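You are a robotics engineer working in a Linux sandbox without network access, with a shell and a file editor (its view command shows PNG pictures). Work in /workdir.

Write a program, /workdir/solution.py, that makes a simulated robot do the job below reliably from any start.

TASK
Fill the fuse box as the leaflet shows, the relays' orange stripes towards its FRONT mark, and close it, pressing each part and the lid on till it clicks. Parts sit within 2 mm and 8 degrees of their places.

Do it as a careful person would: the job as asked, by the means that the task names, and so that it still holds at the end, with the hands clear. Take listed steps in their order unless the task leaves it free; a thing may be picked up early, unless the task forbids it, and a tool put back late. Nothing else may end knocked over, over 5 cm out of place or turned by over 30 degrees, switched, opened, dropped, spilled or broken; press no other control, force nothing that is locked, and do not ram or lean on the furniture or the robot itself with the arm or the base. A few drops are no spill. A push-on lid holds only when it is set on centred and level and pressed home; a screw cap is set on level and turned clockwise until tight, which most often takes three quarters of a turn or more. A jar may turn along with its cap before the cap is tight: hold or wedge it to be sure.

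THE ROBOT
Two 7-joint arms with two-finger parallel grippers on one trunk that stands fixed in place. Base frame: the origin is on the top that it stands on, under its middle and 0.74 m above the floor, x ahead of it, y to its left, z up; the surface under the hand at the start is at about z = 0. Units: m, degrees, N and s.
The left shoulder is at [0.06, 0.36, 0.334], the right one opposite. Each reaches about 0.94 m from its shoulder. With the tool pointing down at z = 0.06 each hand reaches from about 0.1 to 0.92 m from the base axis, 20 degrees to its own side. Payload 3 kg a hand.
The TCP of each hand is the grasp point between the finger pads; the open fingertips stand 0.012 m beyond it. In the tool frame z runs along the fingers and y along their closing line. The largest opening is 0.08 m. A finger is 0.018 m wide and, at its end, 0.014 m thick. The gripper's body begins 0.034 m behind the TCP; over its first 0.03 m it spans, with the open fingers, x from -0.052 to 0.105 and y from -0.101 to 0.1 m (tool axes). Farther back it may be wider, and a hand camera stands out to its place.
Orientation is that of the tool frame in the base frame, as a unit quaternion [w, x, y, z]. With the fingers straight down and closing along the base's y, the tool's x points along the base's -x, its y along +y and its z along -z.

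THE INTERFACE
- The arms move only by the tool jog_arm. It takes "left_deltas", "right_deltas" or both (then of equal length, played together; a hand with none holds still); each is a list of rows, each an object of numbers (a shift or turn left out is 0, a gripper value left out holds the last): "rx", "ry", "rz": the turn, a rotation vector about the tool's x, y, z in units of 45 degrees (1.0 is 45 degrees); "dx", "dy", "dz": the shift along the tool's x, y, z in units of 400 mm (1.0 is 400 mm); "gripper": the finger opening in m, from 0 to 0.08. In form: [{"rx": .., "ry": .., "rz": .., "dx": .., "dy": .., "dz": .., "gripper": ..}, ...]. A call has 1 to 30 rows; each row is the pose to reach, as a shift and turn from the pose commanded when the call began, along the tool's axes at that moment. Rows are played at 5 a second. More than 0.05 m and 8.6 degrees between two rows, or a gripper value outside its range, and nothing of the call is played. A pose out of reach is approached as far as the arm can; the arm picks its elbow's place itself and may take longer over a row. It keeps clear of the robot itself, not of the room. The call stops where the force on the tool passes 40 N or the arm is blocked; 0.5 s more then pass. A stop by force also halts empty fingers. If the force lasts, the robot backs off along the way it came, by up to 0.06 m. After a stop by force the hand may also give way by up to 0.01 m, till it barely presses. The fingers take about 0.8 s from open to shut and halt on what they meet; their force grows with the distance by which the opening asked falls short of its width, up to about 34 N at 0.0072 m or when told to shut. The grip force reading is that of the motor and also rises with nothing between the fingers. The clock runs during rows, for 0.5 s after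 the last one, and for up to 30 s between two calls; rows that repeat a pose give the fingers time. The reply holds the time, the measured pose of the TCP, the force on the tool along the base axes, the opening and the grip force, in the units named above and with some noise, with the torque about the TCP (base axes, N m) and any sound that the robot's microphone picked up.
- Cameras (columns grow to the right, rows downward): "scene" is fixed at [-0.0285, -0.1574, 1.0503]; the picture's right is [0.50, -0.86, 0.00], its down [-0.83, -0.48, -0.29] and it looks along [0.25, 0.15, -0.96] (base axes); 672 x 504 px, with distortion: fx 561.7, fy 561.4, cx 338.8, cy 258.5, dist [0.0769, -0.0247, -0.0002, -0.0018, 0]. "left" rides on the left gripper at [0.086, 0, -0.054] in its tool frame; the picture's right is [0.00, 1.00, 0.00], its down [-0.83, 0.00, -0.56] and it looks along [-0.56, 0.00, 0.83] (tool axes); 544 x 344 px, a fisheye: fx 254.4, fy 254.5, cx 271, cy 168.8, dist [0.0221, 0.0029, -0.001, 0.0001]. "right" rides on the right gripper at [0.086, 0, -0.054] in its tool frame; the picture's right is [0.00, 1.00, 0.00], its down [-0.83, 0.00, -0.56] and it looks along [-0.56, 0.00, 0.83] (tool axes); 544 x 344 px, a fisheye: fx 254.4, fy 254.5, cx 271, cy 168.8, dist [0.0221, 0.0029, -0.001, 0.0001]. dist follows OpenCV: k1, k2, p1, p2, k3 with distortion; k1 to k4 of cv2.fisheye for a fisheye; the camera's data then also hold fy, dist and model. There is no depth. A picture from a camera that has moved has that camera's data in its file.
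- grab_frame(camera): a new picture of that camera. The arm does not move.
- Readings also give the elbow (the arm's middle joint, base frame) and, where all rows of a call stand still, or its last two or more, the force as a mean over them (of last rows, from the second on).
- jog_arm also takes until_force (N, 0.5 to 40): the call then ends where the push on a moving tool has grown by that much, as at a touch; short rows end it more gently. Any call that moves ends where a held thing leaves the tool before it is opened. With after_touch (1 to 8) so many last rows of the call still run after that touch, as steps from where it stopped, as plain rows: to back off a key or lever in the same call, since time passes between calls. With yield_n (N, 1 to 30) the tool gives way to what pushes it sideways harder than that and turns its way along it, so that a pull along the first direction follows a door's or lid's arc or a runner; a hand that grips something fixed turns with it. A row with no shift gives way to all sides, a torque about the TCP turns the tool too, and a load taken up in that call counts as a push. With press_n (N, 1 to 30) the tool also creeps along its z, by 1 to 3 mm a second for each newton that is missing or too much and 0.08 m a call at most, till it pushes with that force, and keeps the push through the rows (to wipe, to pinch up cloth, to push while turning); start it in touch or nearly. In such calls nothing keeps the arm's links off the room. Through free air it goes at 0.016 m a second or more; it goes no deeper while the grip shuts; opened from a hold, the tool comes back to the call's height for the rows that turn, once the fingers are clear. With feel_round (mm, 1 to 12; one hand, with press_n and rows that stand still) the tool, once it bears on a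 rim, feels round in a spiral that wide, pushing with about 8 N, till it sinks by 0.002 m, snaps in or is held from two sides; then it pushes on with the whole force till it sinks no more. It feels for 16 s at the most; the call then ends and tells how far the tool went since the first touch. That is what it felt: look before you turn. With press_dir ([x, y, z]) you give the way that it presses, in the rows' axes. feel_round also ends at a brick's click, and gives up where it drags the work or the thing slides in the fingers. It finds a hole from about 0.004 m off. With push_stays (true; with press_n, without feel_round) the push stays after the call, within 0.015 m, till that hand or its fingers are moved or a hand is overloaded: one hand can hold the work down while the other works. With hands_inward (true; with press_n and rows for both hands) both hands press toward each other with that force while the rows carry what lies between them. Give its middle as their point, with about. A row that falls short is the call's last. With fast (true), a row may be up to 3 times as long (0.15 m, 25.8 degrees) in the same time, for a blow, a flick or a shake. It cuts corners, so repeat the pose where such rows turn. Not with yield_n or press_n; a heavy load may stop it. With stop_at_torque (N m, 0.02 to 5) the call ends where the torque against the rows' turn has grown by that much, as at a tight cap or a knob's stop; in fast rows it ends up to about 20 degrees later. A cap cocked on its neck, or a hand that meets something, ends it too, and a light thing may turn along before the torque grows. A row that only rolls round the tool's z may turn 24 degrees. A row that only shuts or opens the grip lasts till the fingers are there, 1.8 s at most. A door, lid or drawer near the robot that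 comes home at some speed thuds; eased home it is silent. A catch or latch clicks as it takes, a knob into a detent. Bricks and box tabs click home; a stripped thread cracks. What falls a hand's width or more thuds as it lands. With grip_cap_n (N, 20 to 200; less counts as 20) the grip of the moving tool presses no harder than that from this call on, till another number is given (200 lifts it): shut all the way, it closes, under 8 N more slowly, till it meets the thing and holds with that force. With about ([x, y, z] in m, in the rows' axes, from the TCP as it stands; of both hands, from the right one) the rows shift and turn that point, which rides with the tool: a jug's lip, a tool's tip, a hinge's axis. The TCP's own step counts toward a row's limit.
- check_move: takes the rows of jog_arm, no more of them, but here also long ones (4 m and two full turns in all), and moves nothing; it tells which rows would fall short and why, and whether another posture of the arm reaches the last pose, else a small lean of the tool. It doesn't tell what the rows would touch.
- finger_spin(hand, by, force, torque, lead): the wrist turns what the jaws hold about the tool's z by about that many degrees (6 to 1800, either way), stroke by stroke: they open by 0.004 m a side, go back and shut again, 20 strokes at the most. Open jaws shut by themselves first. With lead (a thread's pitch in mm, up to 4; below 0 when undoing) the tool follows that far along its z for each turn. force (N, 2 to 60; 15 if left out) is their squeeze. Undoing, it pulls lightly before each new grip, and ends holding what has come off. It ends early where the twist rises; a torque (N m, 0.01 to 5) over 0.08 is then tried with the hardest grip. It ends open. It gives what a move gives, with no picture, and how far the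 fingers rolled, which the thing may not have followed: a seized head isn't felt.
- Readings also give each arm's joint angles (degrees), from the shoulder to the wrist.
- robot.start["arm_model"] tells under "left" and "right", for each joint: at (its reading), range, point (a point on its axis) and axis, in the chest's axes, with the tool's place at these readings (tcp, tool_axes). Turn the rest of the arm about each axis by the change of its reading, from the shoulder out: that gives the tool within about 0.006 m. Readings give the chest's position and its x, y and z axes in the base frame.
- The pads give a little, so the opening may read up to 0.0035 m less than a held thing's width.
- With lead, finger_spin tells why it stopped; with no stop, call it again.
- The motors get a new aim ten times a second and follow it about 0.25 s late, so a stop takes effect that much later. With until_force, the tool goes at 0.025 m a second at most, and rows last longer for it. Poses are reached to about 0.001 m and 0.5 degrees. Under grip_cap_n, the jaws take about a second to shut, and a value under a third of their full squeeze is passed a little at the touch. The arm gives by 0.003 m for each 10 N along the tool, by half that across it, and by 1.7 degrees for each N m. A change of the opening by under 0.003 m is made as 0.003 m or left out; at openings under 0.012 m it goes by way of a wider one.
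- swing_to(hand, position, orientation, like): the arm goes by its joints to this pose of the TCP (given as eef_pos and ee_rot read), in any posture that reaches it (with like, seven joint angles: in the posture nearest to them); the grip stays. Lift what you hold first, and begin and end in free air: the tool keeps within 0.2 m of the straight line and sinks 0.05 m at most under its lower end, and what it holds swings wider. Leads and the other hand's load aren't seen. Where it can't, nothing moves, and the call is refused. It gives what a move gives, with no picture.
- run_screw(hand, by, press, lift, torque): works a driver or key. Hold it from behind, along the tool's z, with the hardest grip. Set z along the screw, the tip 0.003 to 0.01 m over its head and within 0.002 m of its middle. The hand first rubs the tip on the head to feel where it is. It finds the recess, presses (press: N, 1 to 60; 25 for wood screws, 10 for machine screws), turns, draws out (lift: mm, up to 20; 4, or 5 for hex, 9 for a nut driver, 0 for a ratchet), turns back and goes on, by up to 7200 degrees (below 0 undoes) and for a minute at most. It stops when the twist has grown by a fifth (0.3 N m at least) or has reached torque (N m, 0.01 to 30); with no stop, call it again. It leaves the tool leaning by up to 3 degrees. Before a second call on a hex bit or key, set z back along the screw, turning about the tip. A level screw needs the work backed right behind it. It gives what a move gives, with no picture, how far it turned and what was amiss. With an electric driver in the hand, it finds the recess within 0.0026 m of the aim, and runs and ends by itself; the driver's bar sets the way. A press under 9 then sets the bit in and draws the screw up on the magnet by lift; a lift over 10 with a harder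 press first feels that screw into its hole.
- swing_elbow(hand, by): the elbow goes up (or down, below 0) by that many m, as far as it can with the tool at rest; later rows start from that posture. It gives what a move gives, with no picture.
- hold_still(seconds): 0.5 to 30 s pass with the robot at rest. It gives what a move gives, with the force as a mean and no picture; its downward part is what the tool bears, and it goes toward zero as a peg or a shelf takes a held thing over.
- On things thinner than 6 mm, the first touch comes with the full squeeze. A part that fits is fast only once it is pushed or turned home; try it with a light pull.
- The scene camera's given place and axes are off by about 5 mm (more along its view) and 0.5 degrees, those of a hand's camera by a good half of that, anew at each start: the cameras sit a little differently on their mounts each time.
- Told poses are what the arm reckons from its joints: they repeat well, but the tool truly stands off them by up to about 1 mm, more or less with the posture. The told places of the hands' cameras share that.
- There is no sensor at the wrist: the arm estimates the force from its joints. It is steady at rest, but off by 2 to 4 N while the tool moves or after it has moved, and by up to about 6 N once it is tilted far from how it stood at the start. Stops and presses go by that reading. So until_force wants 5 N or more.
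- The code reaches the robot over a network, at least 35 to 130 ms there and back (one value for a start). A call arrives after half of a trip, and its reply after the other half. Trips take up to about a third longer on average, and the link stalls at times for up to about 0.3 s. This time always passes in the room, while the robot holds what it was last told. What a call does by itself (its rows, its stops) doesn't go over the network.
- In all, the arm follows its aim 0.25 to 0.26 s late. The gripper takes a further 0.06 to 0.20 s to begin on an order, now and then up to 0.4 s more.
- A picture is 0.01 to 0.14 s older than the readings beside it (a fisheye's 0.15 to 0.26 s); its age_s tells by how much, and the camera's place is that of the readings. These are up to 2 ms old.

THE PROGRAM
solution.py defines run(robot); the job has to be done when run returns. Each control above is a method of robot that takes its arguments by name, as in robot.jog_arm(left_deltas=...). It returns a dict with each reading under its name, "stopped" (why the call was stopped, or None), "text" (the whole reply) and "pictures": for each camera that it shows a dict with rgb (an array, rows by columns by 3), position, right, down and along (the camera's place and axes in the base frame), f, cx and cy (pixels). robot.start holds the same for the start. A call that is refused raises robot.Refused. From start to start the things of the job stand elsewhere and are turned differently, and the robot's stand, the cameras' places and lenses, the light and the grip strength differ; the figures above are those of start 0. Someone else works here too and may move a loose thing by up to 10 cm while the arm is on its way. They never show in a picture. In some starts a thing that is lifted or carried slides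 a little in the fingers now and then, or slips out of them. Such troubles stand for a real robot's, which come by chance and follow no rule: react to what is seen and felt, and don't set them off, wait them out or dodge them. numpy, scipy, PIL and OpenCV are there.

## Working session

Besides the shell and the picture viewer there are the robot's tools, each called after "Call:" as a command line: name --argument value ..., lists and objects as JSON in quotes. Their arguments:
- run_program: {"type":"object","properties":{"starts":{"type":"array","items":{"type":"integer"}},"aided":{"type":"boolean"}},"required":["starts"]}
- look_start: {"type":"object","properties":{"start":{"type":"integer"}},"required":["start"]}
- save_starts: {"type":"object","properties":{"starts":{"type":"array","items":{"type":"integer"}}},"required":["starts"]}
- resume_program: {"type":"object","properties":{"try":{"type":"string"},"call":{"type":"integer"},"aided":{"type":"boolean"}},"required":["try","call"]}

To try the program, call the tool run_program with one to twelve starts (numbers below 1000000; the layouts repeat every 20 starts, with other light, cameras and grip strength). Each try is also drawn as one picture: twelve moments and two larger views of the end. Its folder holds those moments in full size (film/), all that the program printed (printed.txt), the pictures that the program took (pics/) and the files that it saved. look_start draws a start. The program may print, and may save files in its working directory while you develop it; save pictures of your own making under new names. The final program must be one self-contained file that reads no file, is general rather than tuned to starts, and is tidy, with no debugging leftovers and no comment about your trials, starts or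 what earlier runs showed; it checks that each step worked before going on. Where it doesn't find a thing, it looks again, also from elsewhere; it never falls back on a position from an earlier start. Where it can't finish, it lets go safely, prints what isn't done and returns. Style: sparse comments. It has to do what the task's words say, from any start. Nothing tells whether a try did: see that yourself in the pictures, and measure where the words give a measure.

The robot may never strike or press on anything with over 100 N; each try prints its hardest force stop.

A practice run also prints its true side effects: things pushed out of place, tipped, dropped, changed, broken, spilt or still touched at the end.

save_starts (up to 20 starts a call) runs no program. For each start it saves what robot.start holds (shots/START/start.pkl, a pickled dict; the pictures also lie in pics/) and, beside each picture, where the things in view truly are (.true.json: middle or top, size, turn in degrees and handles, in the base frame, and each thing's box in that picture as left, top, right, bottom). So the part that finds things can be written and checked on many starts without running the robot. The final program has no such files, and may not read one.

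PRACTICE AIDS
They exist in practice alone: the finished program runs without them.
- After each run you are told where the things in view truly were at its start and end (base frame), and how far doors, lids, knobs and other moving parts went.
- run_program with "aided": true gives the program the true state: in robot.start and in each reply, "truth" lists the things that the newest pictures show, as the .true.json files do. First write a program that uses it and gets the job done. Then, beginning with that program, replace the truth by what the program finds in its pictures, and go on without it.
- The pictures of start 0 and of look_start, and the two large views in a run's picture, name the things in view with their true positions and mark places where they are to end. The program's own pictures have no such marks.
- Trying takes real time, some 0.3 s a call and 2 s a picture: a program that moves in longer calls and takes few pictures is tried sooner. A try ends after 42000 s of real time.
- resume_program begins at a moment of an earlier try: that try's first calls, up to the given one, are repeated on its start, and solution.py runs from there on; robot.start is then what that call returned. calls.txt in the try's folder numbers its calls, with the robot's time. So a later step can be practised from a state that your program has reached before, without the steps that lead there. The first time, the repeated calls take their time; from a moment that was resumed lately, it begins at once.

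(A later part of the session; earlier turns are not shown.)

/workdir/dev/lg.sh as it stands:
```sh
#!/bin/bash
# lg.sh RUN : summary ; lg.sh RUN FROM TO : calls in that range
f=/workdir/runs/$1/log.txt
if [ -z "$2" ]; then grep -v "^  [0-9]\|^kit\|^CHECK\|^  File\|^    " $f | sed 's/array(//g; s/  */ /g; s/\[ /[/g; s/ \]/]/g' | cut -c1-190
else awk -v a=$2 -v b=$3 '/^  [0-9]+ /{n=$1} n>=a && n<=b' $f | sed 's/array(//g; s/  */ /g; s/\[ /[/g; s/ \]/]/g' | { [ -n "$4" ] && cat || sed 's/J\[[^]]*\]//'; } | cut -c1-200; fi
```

```bash
cd /workdir && sed -n 60,90p dev/hook.py; head -5 dev/load.py; ls runs | tail -30; ls dev; bash dev/lg.sh 023_start205 | cut -c1-170
```

```text
        return _init(self, robot)
    class R: start = S['start']
    START[0] = S['start']; NCALL[0] = S['call']
    _init(self, R); self.link.robot = robot
    self.link.reading = robot.start if 'left_eef_pos' in robot.start else robot.hold_still(seconds=0.5)
    self.kit = Pose(*S['kit']); self.room = [s.placed(Pose(*S['room'])) for s in ROOM]
    for p, (P, h) in zip(self.parts, S['parts']): p.pose, p.home = P and Pose(*P), h
    for a, (b, m, aim) in zip(self.arms, S['arms']): a.bias, a.mount, a.aim = b, Pose(*m), Pose(*aim)
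    if S['load']: self.load = (self.arms[S['load'][0]], self.parts[S['load'][1]], Pose(*S['load'][2]))
    LOG['kit'] = S['kit']; LOG['first'] = 0
    self.register = lambda: None
    if S['tag'] != 'survey': self.survey = lambda: None
Job.__init__ = init
def _wrap(name):
    f = getattr(Job, name)
    def g(self, *a, **k):
        checkpoint(self, ' '.join([name] + [x.name for x in a if isinstance(x, Part)]))
        return f(self, *a, **k)
    setattr(Job, name, g)
for _n in ('survey', 'advance', 'hand_over', 'insert'): _wrap(_n)
_run = run
def run(robot):
    t = time.time(); c = time.process_time()
    try: _run(robot)
    except Exception:
        print(''.join(l for l in traceback.format_exc().splitlines(True) if '~~' not in l and '^^' not in l)[-420:], show=True)
    finally:
        pickle.dump(LOG, open('log.pkl', 'wb')); print('real %.0f cpu %.0f views %d' % (time.time() - t, time.process_time() - c, len(LOG['views'])), show=True)
import pickle, json, glob, os, re, sys, time
import numpy as np, cv2
np.set_printoptions(precision=2, suppress=True, linewidth=200)
for _f in sorted(glob.glob('/workdir/src/*.py')): exec(compile(open(_f).read(), _f, 'exec'))
def load(run, final=True):
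013_start105
013_start106
013_start107
013_start108
013_start109
014_start102
014_start110
014_start111
014_start112
014_start113
014_start114
014_start115
014_start116
014_start117
014_start118
014_start119
015_start118
016_start16
017_start104
017_start105
018_start105
019_start105
020_start103
020_start104
020_start114
021_start114
022_start102
023_start202
023_start205
023_start209
ba.pkl
ba.py
ba2.pkl
ba2.py
base.py
boxplan.npy
collect.py
colours.pkl
edge.py
edit.py
exp1.py
exp2.py
exp3.py
exp4.py
hook.py
kin.py
layouts.pkl
layouts_all.pkl
lg.sh
load.py
loose.py
m0.pkl
plantest.py
ptest.py
resume.py
show.py
state.py
vis.py
 check left hand would fall short: row 11, 12, 13, 14, 15 (row 11: the arm would meet the other arm; short by 0.0 m and 107.0 degrees; an
 check left hand would fall short: row 11, 12, 13, 14, 15 (row 11: the arm would meet the other arm; short by 0.0 m and 108.0 degrees; an
 check right hand would fall short: row 11, 12, 13, 14, 15 (row 11: joint 7 at its end (1 is at the shoulder); short by 0.0 m and 119.0 d
 check right hand would fall short: row 11, 12, 13, 14, 15 (row 11: joint 7 at its end (1 is at the shoulder); short by 0.0 m and 119.0 d
PLAN black cube relay fit right 0.9
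measure black cube relay q0.90 rough [2.1 -0.1 0.4] [-0.6 -0.1 -0.4] fine [-0.2 -0.2 -1.6] [0.1 1.1 -0.5]
stripe [0.91 0.59 0.47 0.55]
held [-0.19 0. 3.22] [0. 0. 0.]
insert black cube relay right labels 8 14 [0.66 -0.39 0.28] [-0.01 0.01 -0.03] seen [0.32 0.14 -0.84] [-0.05 -0.41 -0.17] q0.65
RESULT black cube relay right a5.8 b0.3 w0.3 f1.5 t-0.6* e-0.6* HOME
PLAN grey cube relay fit right 0.9
measure grey cube relay q0.55 rough [0.6 0.6 -2.5] [-0.5 0.3 -0.4] fine [0.2 0.5 -1.8] [-3.3 1.2 -0.2]
stripe [0.54 -0.33 -0.47 -0.44]
held [-0.52 -0. 2.95] [-0. -0.08 0.]
insert grey cube relay right labels 2 13 [0.27 -0.61 0.44] [-0. -0. 0.03] seen [-0.12 -0.18 -0.6] [-0.03 -1.4 0.41] q-0.34
RESULT grey cube relay right a4.6 b1.5 w1.5 f3.3 t-0.4* e-0.4* HOME
PLAN black cube relay fit right 0.9
measure black cube relay q0.85 rough [0.5 -2.3 -1.7] [-1.5 0. -2.5] fine [0.4 -2.2 -2.1] [6.4 0.6 -0.7]
stripe [0.87 0.31 0.29 0.42]
held [-0.08 -0. 2.4] [-0. -0.08 0.]
insert black cube relay right labels 2 14 [0.21 -1.26 1.13] [-0.01 -0.01 -0.09] seen [-0.15 -0.35 -0.7] [-0.36 -1.86 0.86] q0.86
RESULT black cube relay right a4.5 b1.1 w1.1 f2.9 t-0.9* e-0.9* HOME
PLAN blue micro relay fit right 0.9
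measure blue micro relay q0.83 rough [-0. -0.1 -1.] [0.6 -0.4 0.9] fine [0.1 -0. -1.] [-2.1 0.5 -1.4]
stripe [0.85 0.5]
held [0.71 -0. 4.18] [-0. -0.16 0.]
insert blue micro relay right labels 4 15 [-0.23 -0.76 0.24] [-0.03 0. -0.05] seen [0.73 -0.17 -0.12] [-0.73 2.02 0.44] q0.83
RESULT blue micro relay right a6.5 b3.1 w3.1 f3.6 t-0.3* e-0.3* HOME
PLAN white micro relay fit right 1.0
measure white micro relay q0.79 rough [0.3 -0. -0.2] [-1.3 0.4 3.4] fine [0.1 -0.5 -0.3] [2.2 0.6 -0.]
stripe [0.79 -0.02]
held [0.51 0. 2.75] [-0. -0.32 0.]
insert white micro relay right labels 2 14 [-0.59 -1.13 1.] [0.01 0.03 0.63] seen [-0.15 -0.3 0.6] [0.08 -2.37 0.32] q0.76
RESULT white micro relay right a6.0 b1.6 w1.6 f1.8 t-1.3* e-1.3* HOME
PLAN blue micro relay fit left 1.0
measure blue micro relay q0.83 rough [0.6 -0.7 -0.] [2.4 0.3 2.1] fine [0.7 0.3 0.8] [-0.3 0.8 -0.4]
stripe [0.84 0.53]
held [-0.31 -0. 3.76] [0. 0. -0.]
insert blue micro relay left labels 5 10 [0.57 0.14 -0.1] [0.02 0. -0.58] seen [0.22 0.38 -0.23] [0.13 1.16 0.13] q0.82
RESULT blue micro relay left a8.8 b5.0 w5.0 f4.0 t-0.3* e-0.3* HOME
PLAN green cartridge fuse fit right 1.0
measure green cartridge fuse q0.55 rough [-1.2 0.3 -1.4] [-0.6 -0.8 -0.6] fine [-1.1 -0.4 -1.2] [-1. 1. 0.4]
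held [0.04 0. 4.63] [-0. -0.16 0.]
insert green cartridge fuse right labels 2 9 [-1.23 -0.23 0.49] [-0.01 0.01 -0.91] seen [0.44 0.11 0.51] [-0.09 0.96 -0.11] q0.46
RESULT green cartridge fuse right a3.9 b-2.9* w-2.9* f-0.5* t-0.6* e-0.6* HOME
PLAN pink cartridge fuse fit left 1.0
measure pink cartridge fuse q0.59 rough [-0.9 -0.3 0.4] [2.3 0.7 -2.9] fine [-0.7 0.3 0.1] [1.3 2.1 -0.7]
held [-0.2 -0. 5.62] [-0. 0.08 -0.]
insert pink cartridge fuse left labels 4 10 [0.26 0.05 -0.19] [0. 0.01 -0.56] seen [-0.19 -0.05 -0.05] [0.08 0.71 0.02] q0.62
RESULT pink cartridge fuse left a6.8 b0.4* w0.4* f0.1* t-0.0* e-0.0* HOME
PLAN yellow cartridge fuse fit left 1.0
measure yellow cartridge fuse q0.57 rough [-0.9 -0.5 0.3] [1.8 0.8 -0.9] fine [-0.6 -0.7 -0.5] [4.2 0.9 0.4]
held [-0.48 0. 5.64] [-0. 0.4 -0.]
insert yellow cartridge fuse left labels 3 12 [0.42 -0.04 -0.29] [-0. 0. -0.6] seen [-0.17 0.14 -0.14] [0.83 -0.3 -0.39] q0.61
RESULT yellow cartridge fuse left a5.5 b-0.4* w-0.4* f-0.0* t-0.1* e-0.1* HOME
PLAN blue cartridge fuse fit left 1.0
measure blue cartridge fuse q0.60 rough [-1.2 -0.5 -0.3] [1.5 -0.1 -2.] fine [-0.9 -0.3 -1.1] [1.6 0.4 -1.2]
held [-0.08 0. 4.65] [-0. 0.24 -0.]
insert blue cartridge fuse left labels 3 12 [0.71 0.54 -0.11] [-0. 0.01 -0.35] seen [-0.1 0.25 -0.36] [-0.27 0.99 0.27] q0.72
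RESULT blue cartridge fuse left a5.5 b-0.7* w-0.7* f-0.1* t-0.3* e-0.3* HOME
PLAN red cartridge fuse fit left 1.0
measure red cartridge fuse q0.51 rough [-0.8 -0.6 -0.4] [0.9 -0.1 -2.2] fine [-0.7 -0.1 -0.7] [-0.2 0.2 -0.6]
held [0.53 0. 5.36] [0. -0.16 -0.]
insert red cartridge fuse left labels 3 11 [1.38 1.05 -0.12] [0.02 0. -0.63] seen [-0.32 0.12 -0.25] [0.52 0.26 -0.12] q0.69
RESULT red cartridge fuse left a6.1 b-0.6* w-0.6* f-0.0* t-0.2* e-0.2* HOME
PLAN red blade fuse fit left 1.5
measure red blade fuse q0.75 rough [-2. 0.1 -2.7] [-2.6 0.4 1.6] fine [-2. -0.3 -2.8] [0.6 0.4 0.6]
held [-0.23 0. 7.18] [0. 0.34 0.]
insert red blade fuse left labels 1 15 [-1.68 1.08 -0.] [-0. -0. -0.41] seen [-0.42 -0.07 -0.5] [-0.18 0.1 -0.27] q0.61
RESULT red blade fuse left a4.0 b3.2 w0.0 f2.7 t2.0 t0.1* e0.1* HOME
PLAN blue blade fuse fit left 1.2
measure blue blade fuse q0.67 rough [-1.8 -0.4 -1.9] [1.2 -0.3 -3.1] fine [-1.3 -0.3 -1.2] [0.8 -0.3 -0.7]
held [-1.03 -0. 5.79] [0. 0.11 0.]
insert blue blade fuse left labels 0 17 [0. 0. 0.] [0. 0. 0.] seen [-0.13 0.21 -0.12] [-0.34 0.66 0.23] q0.57
SETBACK the box is not where it was
box 19 [0.44 0.33 -0.03]
 check right hand would fall short: row 15 (row 15: joint 2, 7 at its end (1 is at the shoulder); short by 0.01 m and 71.0 degrees; anoth
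 check right hand would fall short: row 15 (row 15: joint 2, 7 at its end (1 is at the shoulder); short by 0.01 m and 71.0 degrees; anoth
measure blue blade fuse q0.06 rough [6.5 7.5 -0.2] [-2. 2. 3.7] fine [6.3 7.7 -0.4] [0.9 0.8 0.]
find blue blade fuse 4 [2140] ([216.59, 247.74, 14.5]), [0.87, 0.49, 0.]), [-0.49, 0.87, -0.]))
PLAN blue blade fuse aside left 5.9
measure blue blade fuse q0.86 rough [-0.1 0.1 -0.6] [-3.6 1.7 -2.4] fine [0.2 0. -0.8] [-0.1 1. -0.5]
held [-1.32 9.5 11.36] [0. 0.1 0.]
PLAN blue blade fuse pass left 3.6
measure blue blade fuse q0.81 rough [-1.3 1.4 0.6] [0.1 -0.7 -0.] fine [-1. 1.4 -0.4] [-0.9 1.1 0.5]
held [-16.2 0. 10.51] [0. -0.03 -0.]
measure blue blade fuse q0.47 rough [-0.6 1.3 0.4] [-1.2 -0.9 0.5] fine [0. 0.3 0.4] [-0.4 -0.6 -1.8]
insert blue blade fuse right labels 1 16 [-2.17 0.46 0.02] [0. 0. -0.] seen [0.09 -0.08 0.1] [-0.16 0.92 -0.12] q0.64
RESULT blue blade fuse right a7.2 b7.0 w6.8 f7.2 t5.7 t5.7 t5.8 e5.4 FAILED
SETBACK the blue blade fuse did not click home
 check right hand would fall short: row 15 (row 15: joint 2, 7 at its end (1 is at the shoulder); short by 0.002 m and 40.0 degrees; anot
 check right hand would fall short: row 15 (row 15: joint 2, 7 at its end (1 is at the shoulder); short by 0.002 m and 40.0 degrees; anot
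box 19 [0.57 0.47 0.14]
 check right hand would fall short: row 15 (row 15: joint 2, 7 at its end (1 is at the shoulder); short by 0.009 m and 71.0 degrees; anot
 check right hand would fall short: row 15 (row 15: joint 2, 7 at its end (1 is at the shoulder); short by 0.009 m and 71.0 degrees; anot
measure blue blade fuse q0.84 rough [2.9 1.4 -2.3] [-2. 1.9 -6.1] fine [3.4 1. -2.5] [-0.7 6.2 -1.5]
PLAN blue blade fuse fit right 1.0
measure blue blade fuse q0.76 rough [-0.5 -0.6 -0.4] [3.4 -0.8 -6.1] fine [-0.2 -0.5 -0.5] [2.6 1.5 0.2]
held [-0.04 0. 7.09] [0. 0.07 0.]
insert blue blade fuse right labels 0 16 [0. 0. 0.] [0. 0. 0.] seen [-0.19 0.01 -0.31] [-0.05 -0.59 0.2] q0.69
SETBACK the box is not where it was
 check right hand would fall short: row 14, 15 (row 14: joint 7 at its end (1 is at the shoulder); short by 0.003 m and 45.0 degrees; ano
 check right hand would fall short: row 14, 15 (row 14: joint 7 at its end (1 is at the shoulder); short by 0.003 m and 45.0 degrees; ano
box 16 [-3.53 3.82 9.55]
 check right hand would fall short: row 15 (row 15: joint 2, 7 at its end (1 is at the shoulder); short by 0.011 m and 71.0 degrees; anot
 check right hand would fall short: row 15 (row 15: joint 2, 7 at its end (1 is at the shoulder); short by 0.01 m and 71.0 degrees; anoth
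measure blue blade fuse q-0.82 rough [-5.4 -4.4 -4.7] [1. -1.5 10.5] fine [-5.5 -4.7 -4.8] [1. -2.1 10.4]
find blue blade fuse 4 [2238] ([202.82, 208.02, 14.5]), [-0.52, -0.86, -0.]), [-0.86, 0.52, 0.]))
PLAN blue blade fuse aside right 5.9
measure blue blade fuse q0.92 rough [-0.6 -0.2 0.1] [-1.9 -0.6 -0.5] fine [0.3 -0.3 -1.2] [-1.1 -1.3 -0.1]
held [-0.24 -9.5 11.66] [0. -0.17 0.]
PLAN blue blade fuse pass left 3.6
measure blue blade fuse q0.85 rough [0.2 0.8 0.7] [-2.2 0.1 0.1] fine [0.2 0.5 -0.4] [-3.4 -0.3 -0.5]
held [-16.7 0. 10.97] [-0. 0.08 -0.]
measure blue blade fuse q0.43 rough [0. 0.9 0.7] [-1.3 -0.6 0.5] fine [-0.1 0.7 0.7] [-2. 0.4 -0.2]
 REFUSED swing_to was refused: it found no way there; nothing moved
 REFUSED swing_to was refused: it found no way there; nothing moved
 REFUSED swing_to was refused: it found no way there; nothing moved
SETBACK no free way for the right hand
SETBACK the right hand was stopped on its way
SETBACK no free way for the right hand
Stopped: the blue blade fuse could not be fitted (no free way for the right hand). Not fitted: blue blade fuse, orange blade fuse, yellow blade fuse, red blade fuse, gree
real 1764 cpu 71 views 111
```

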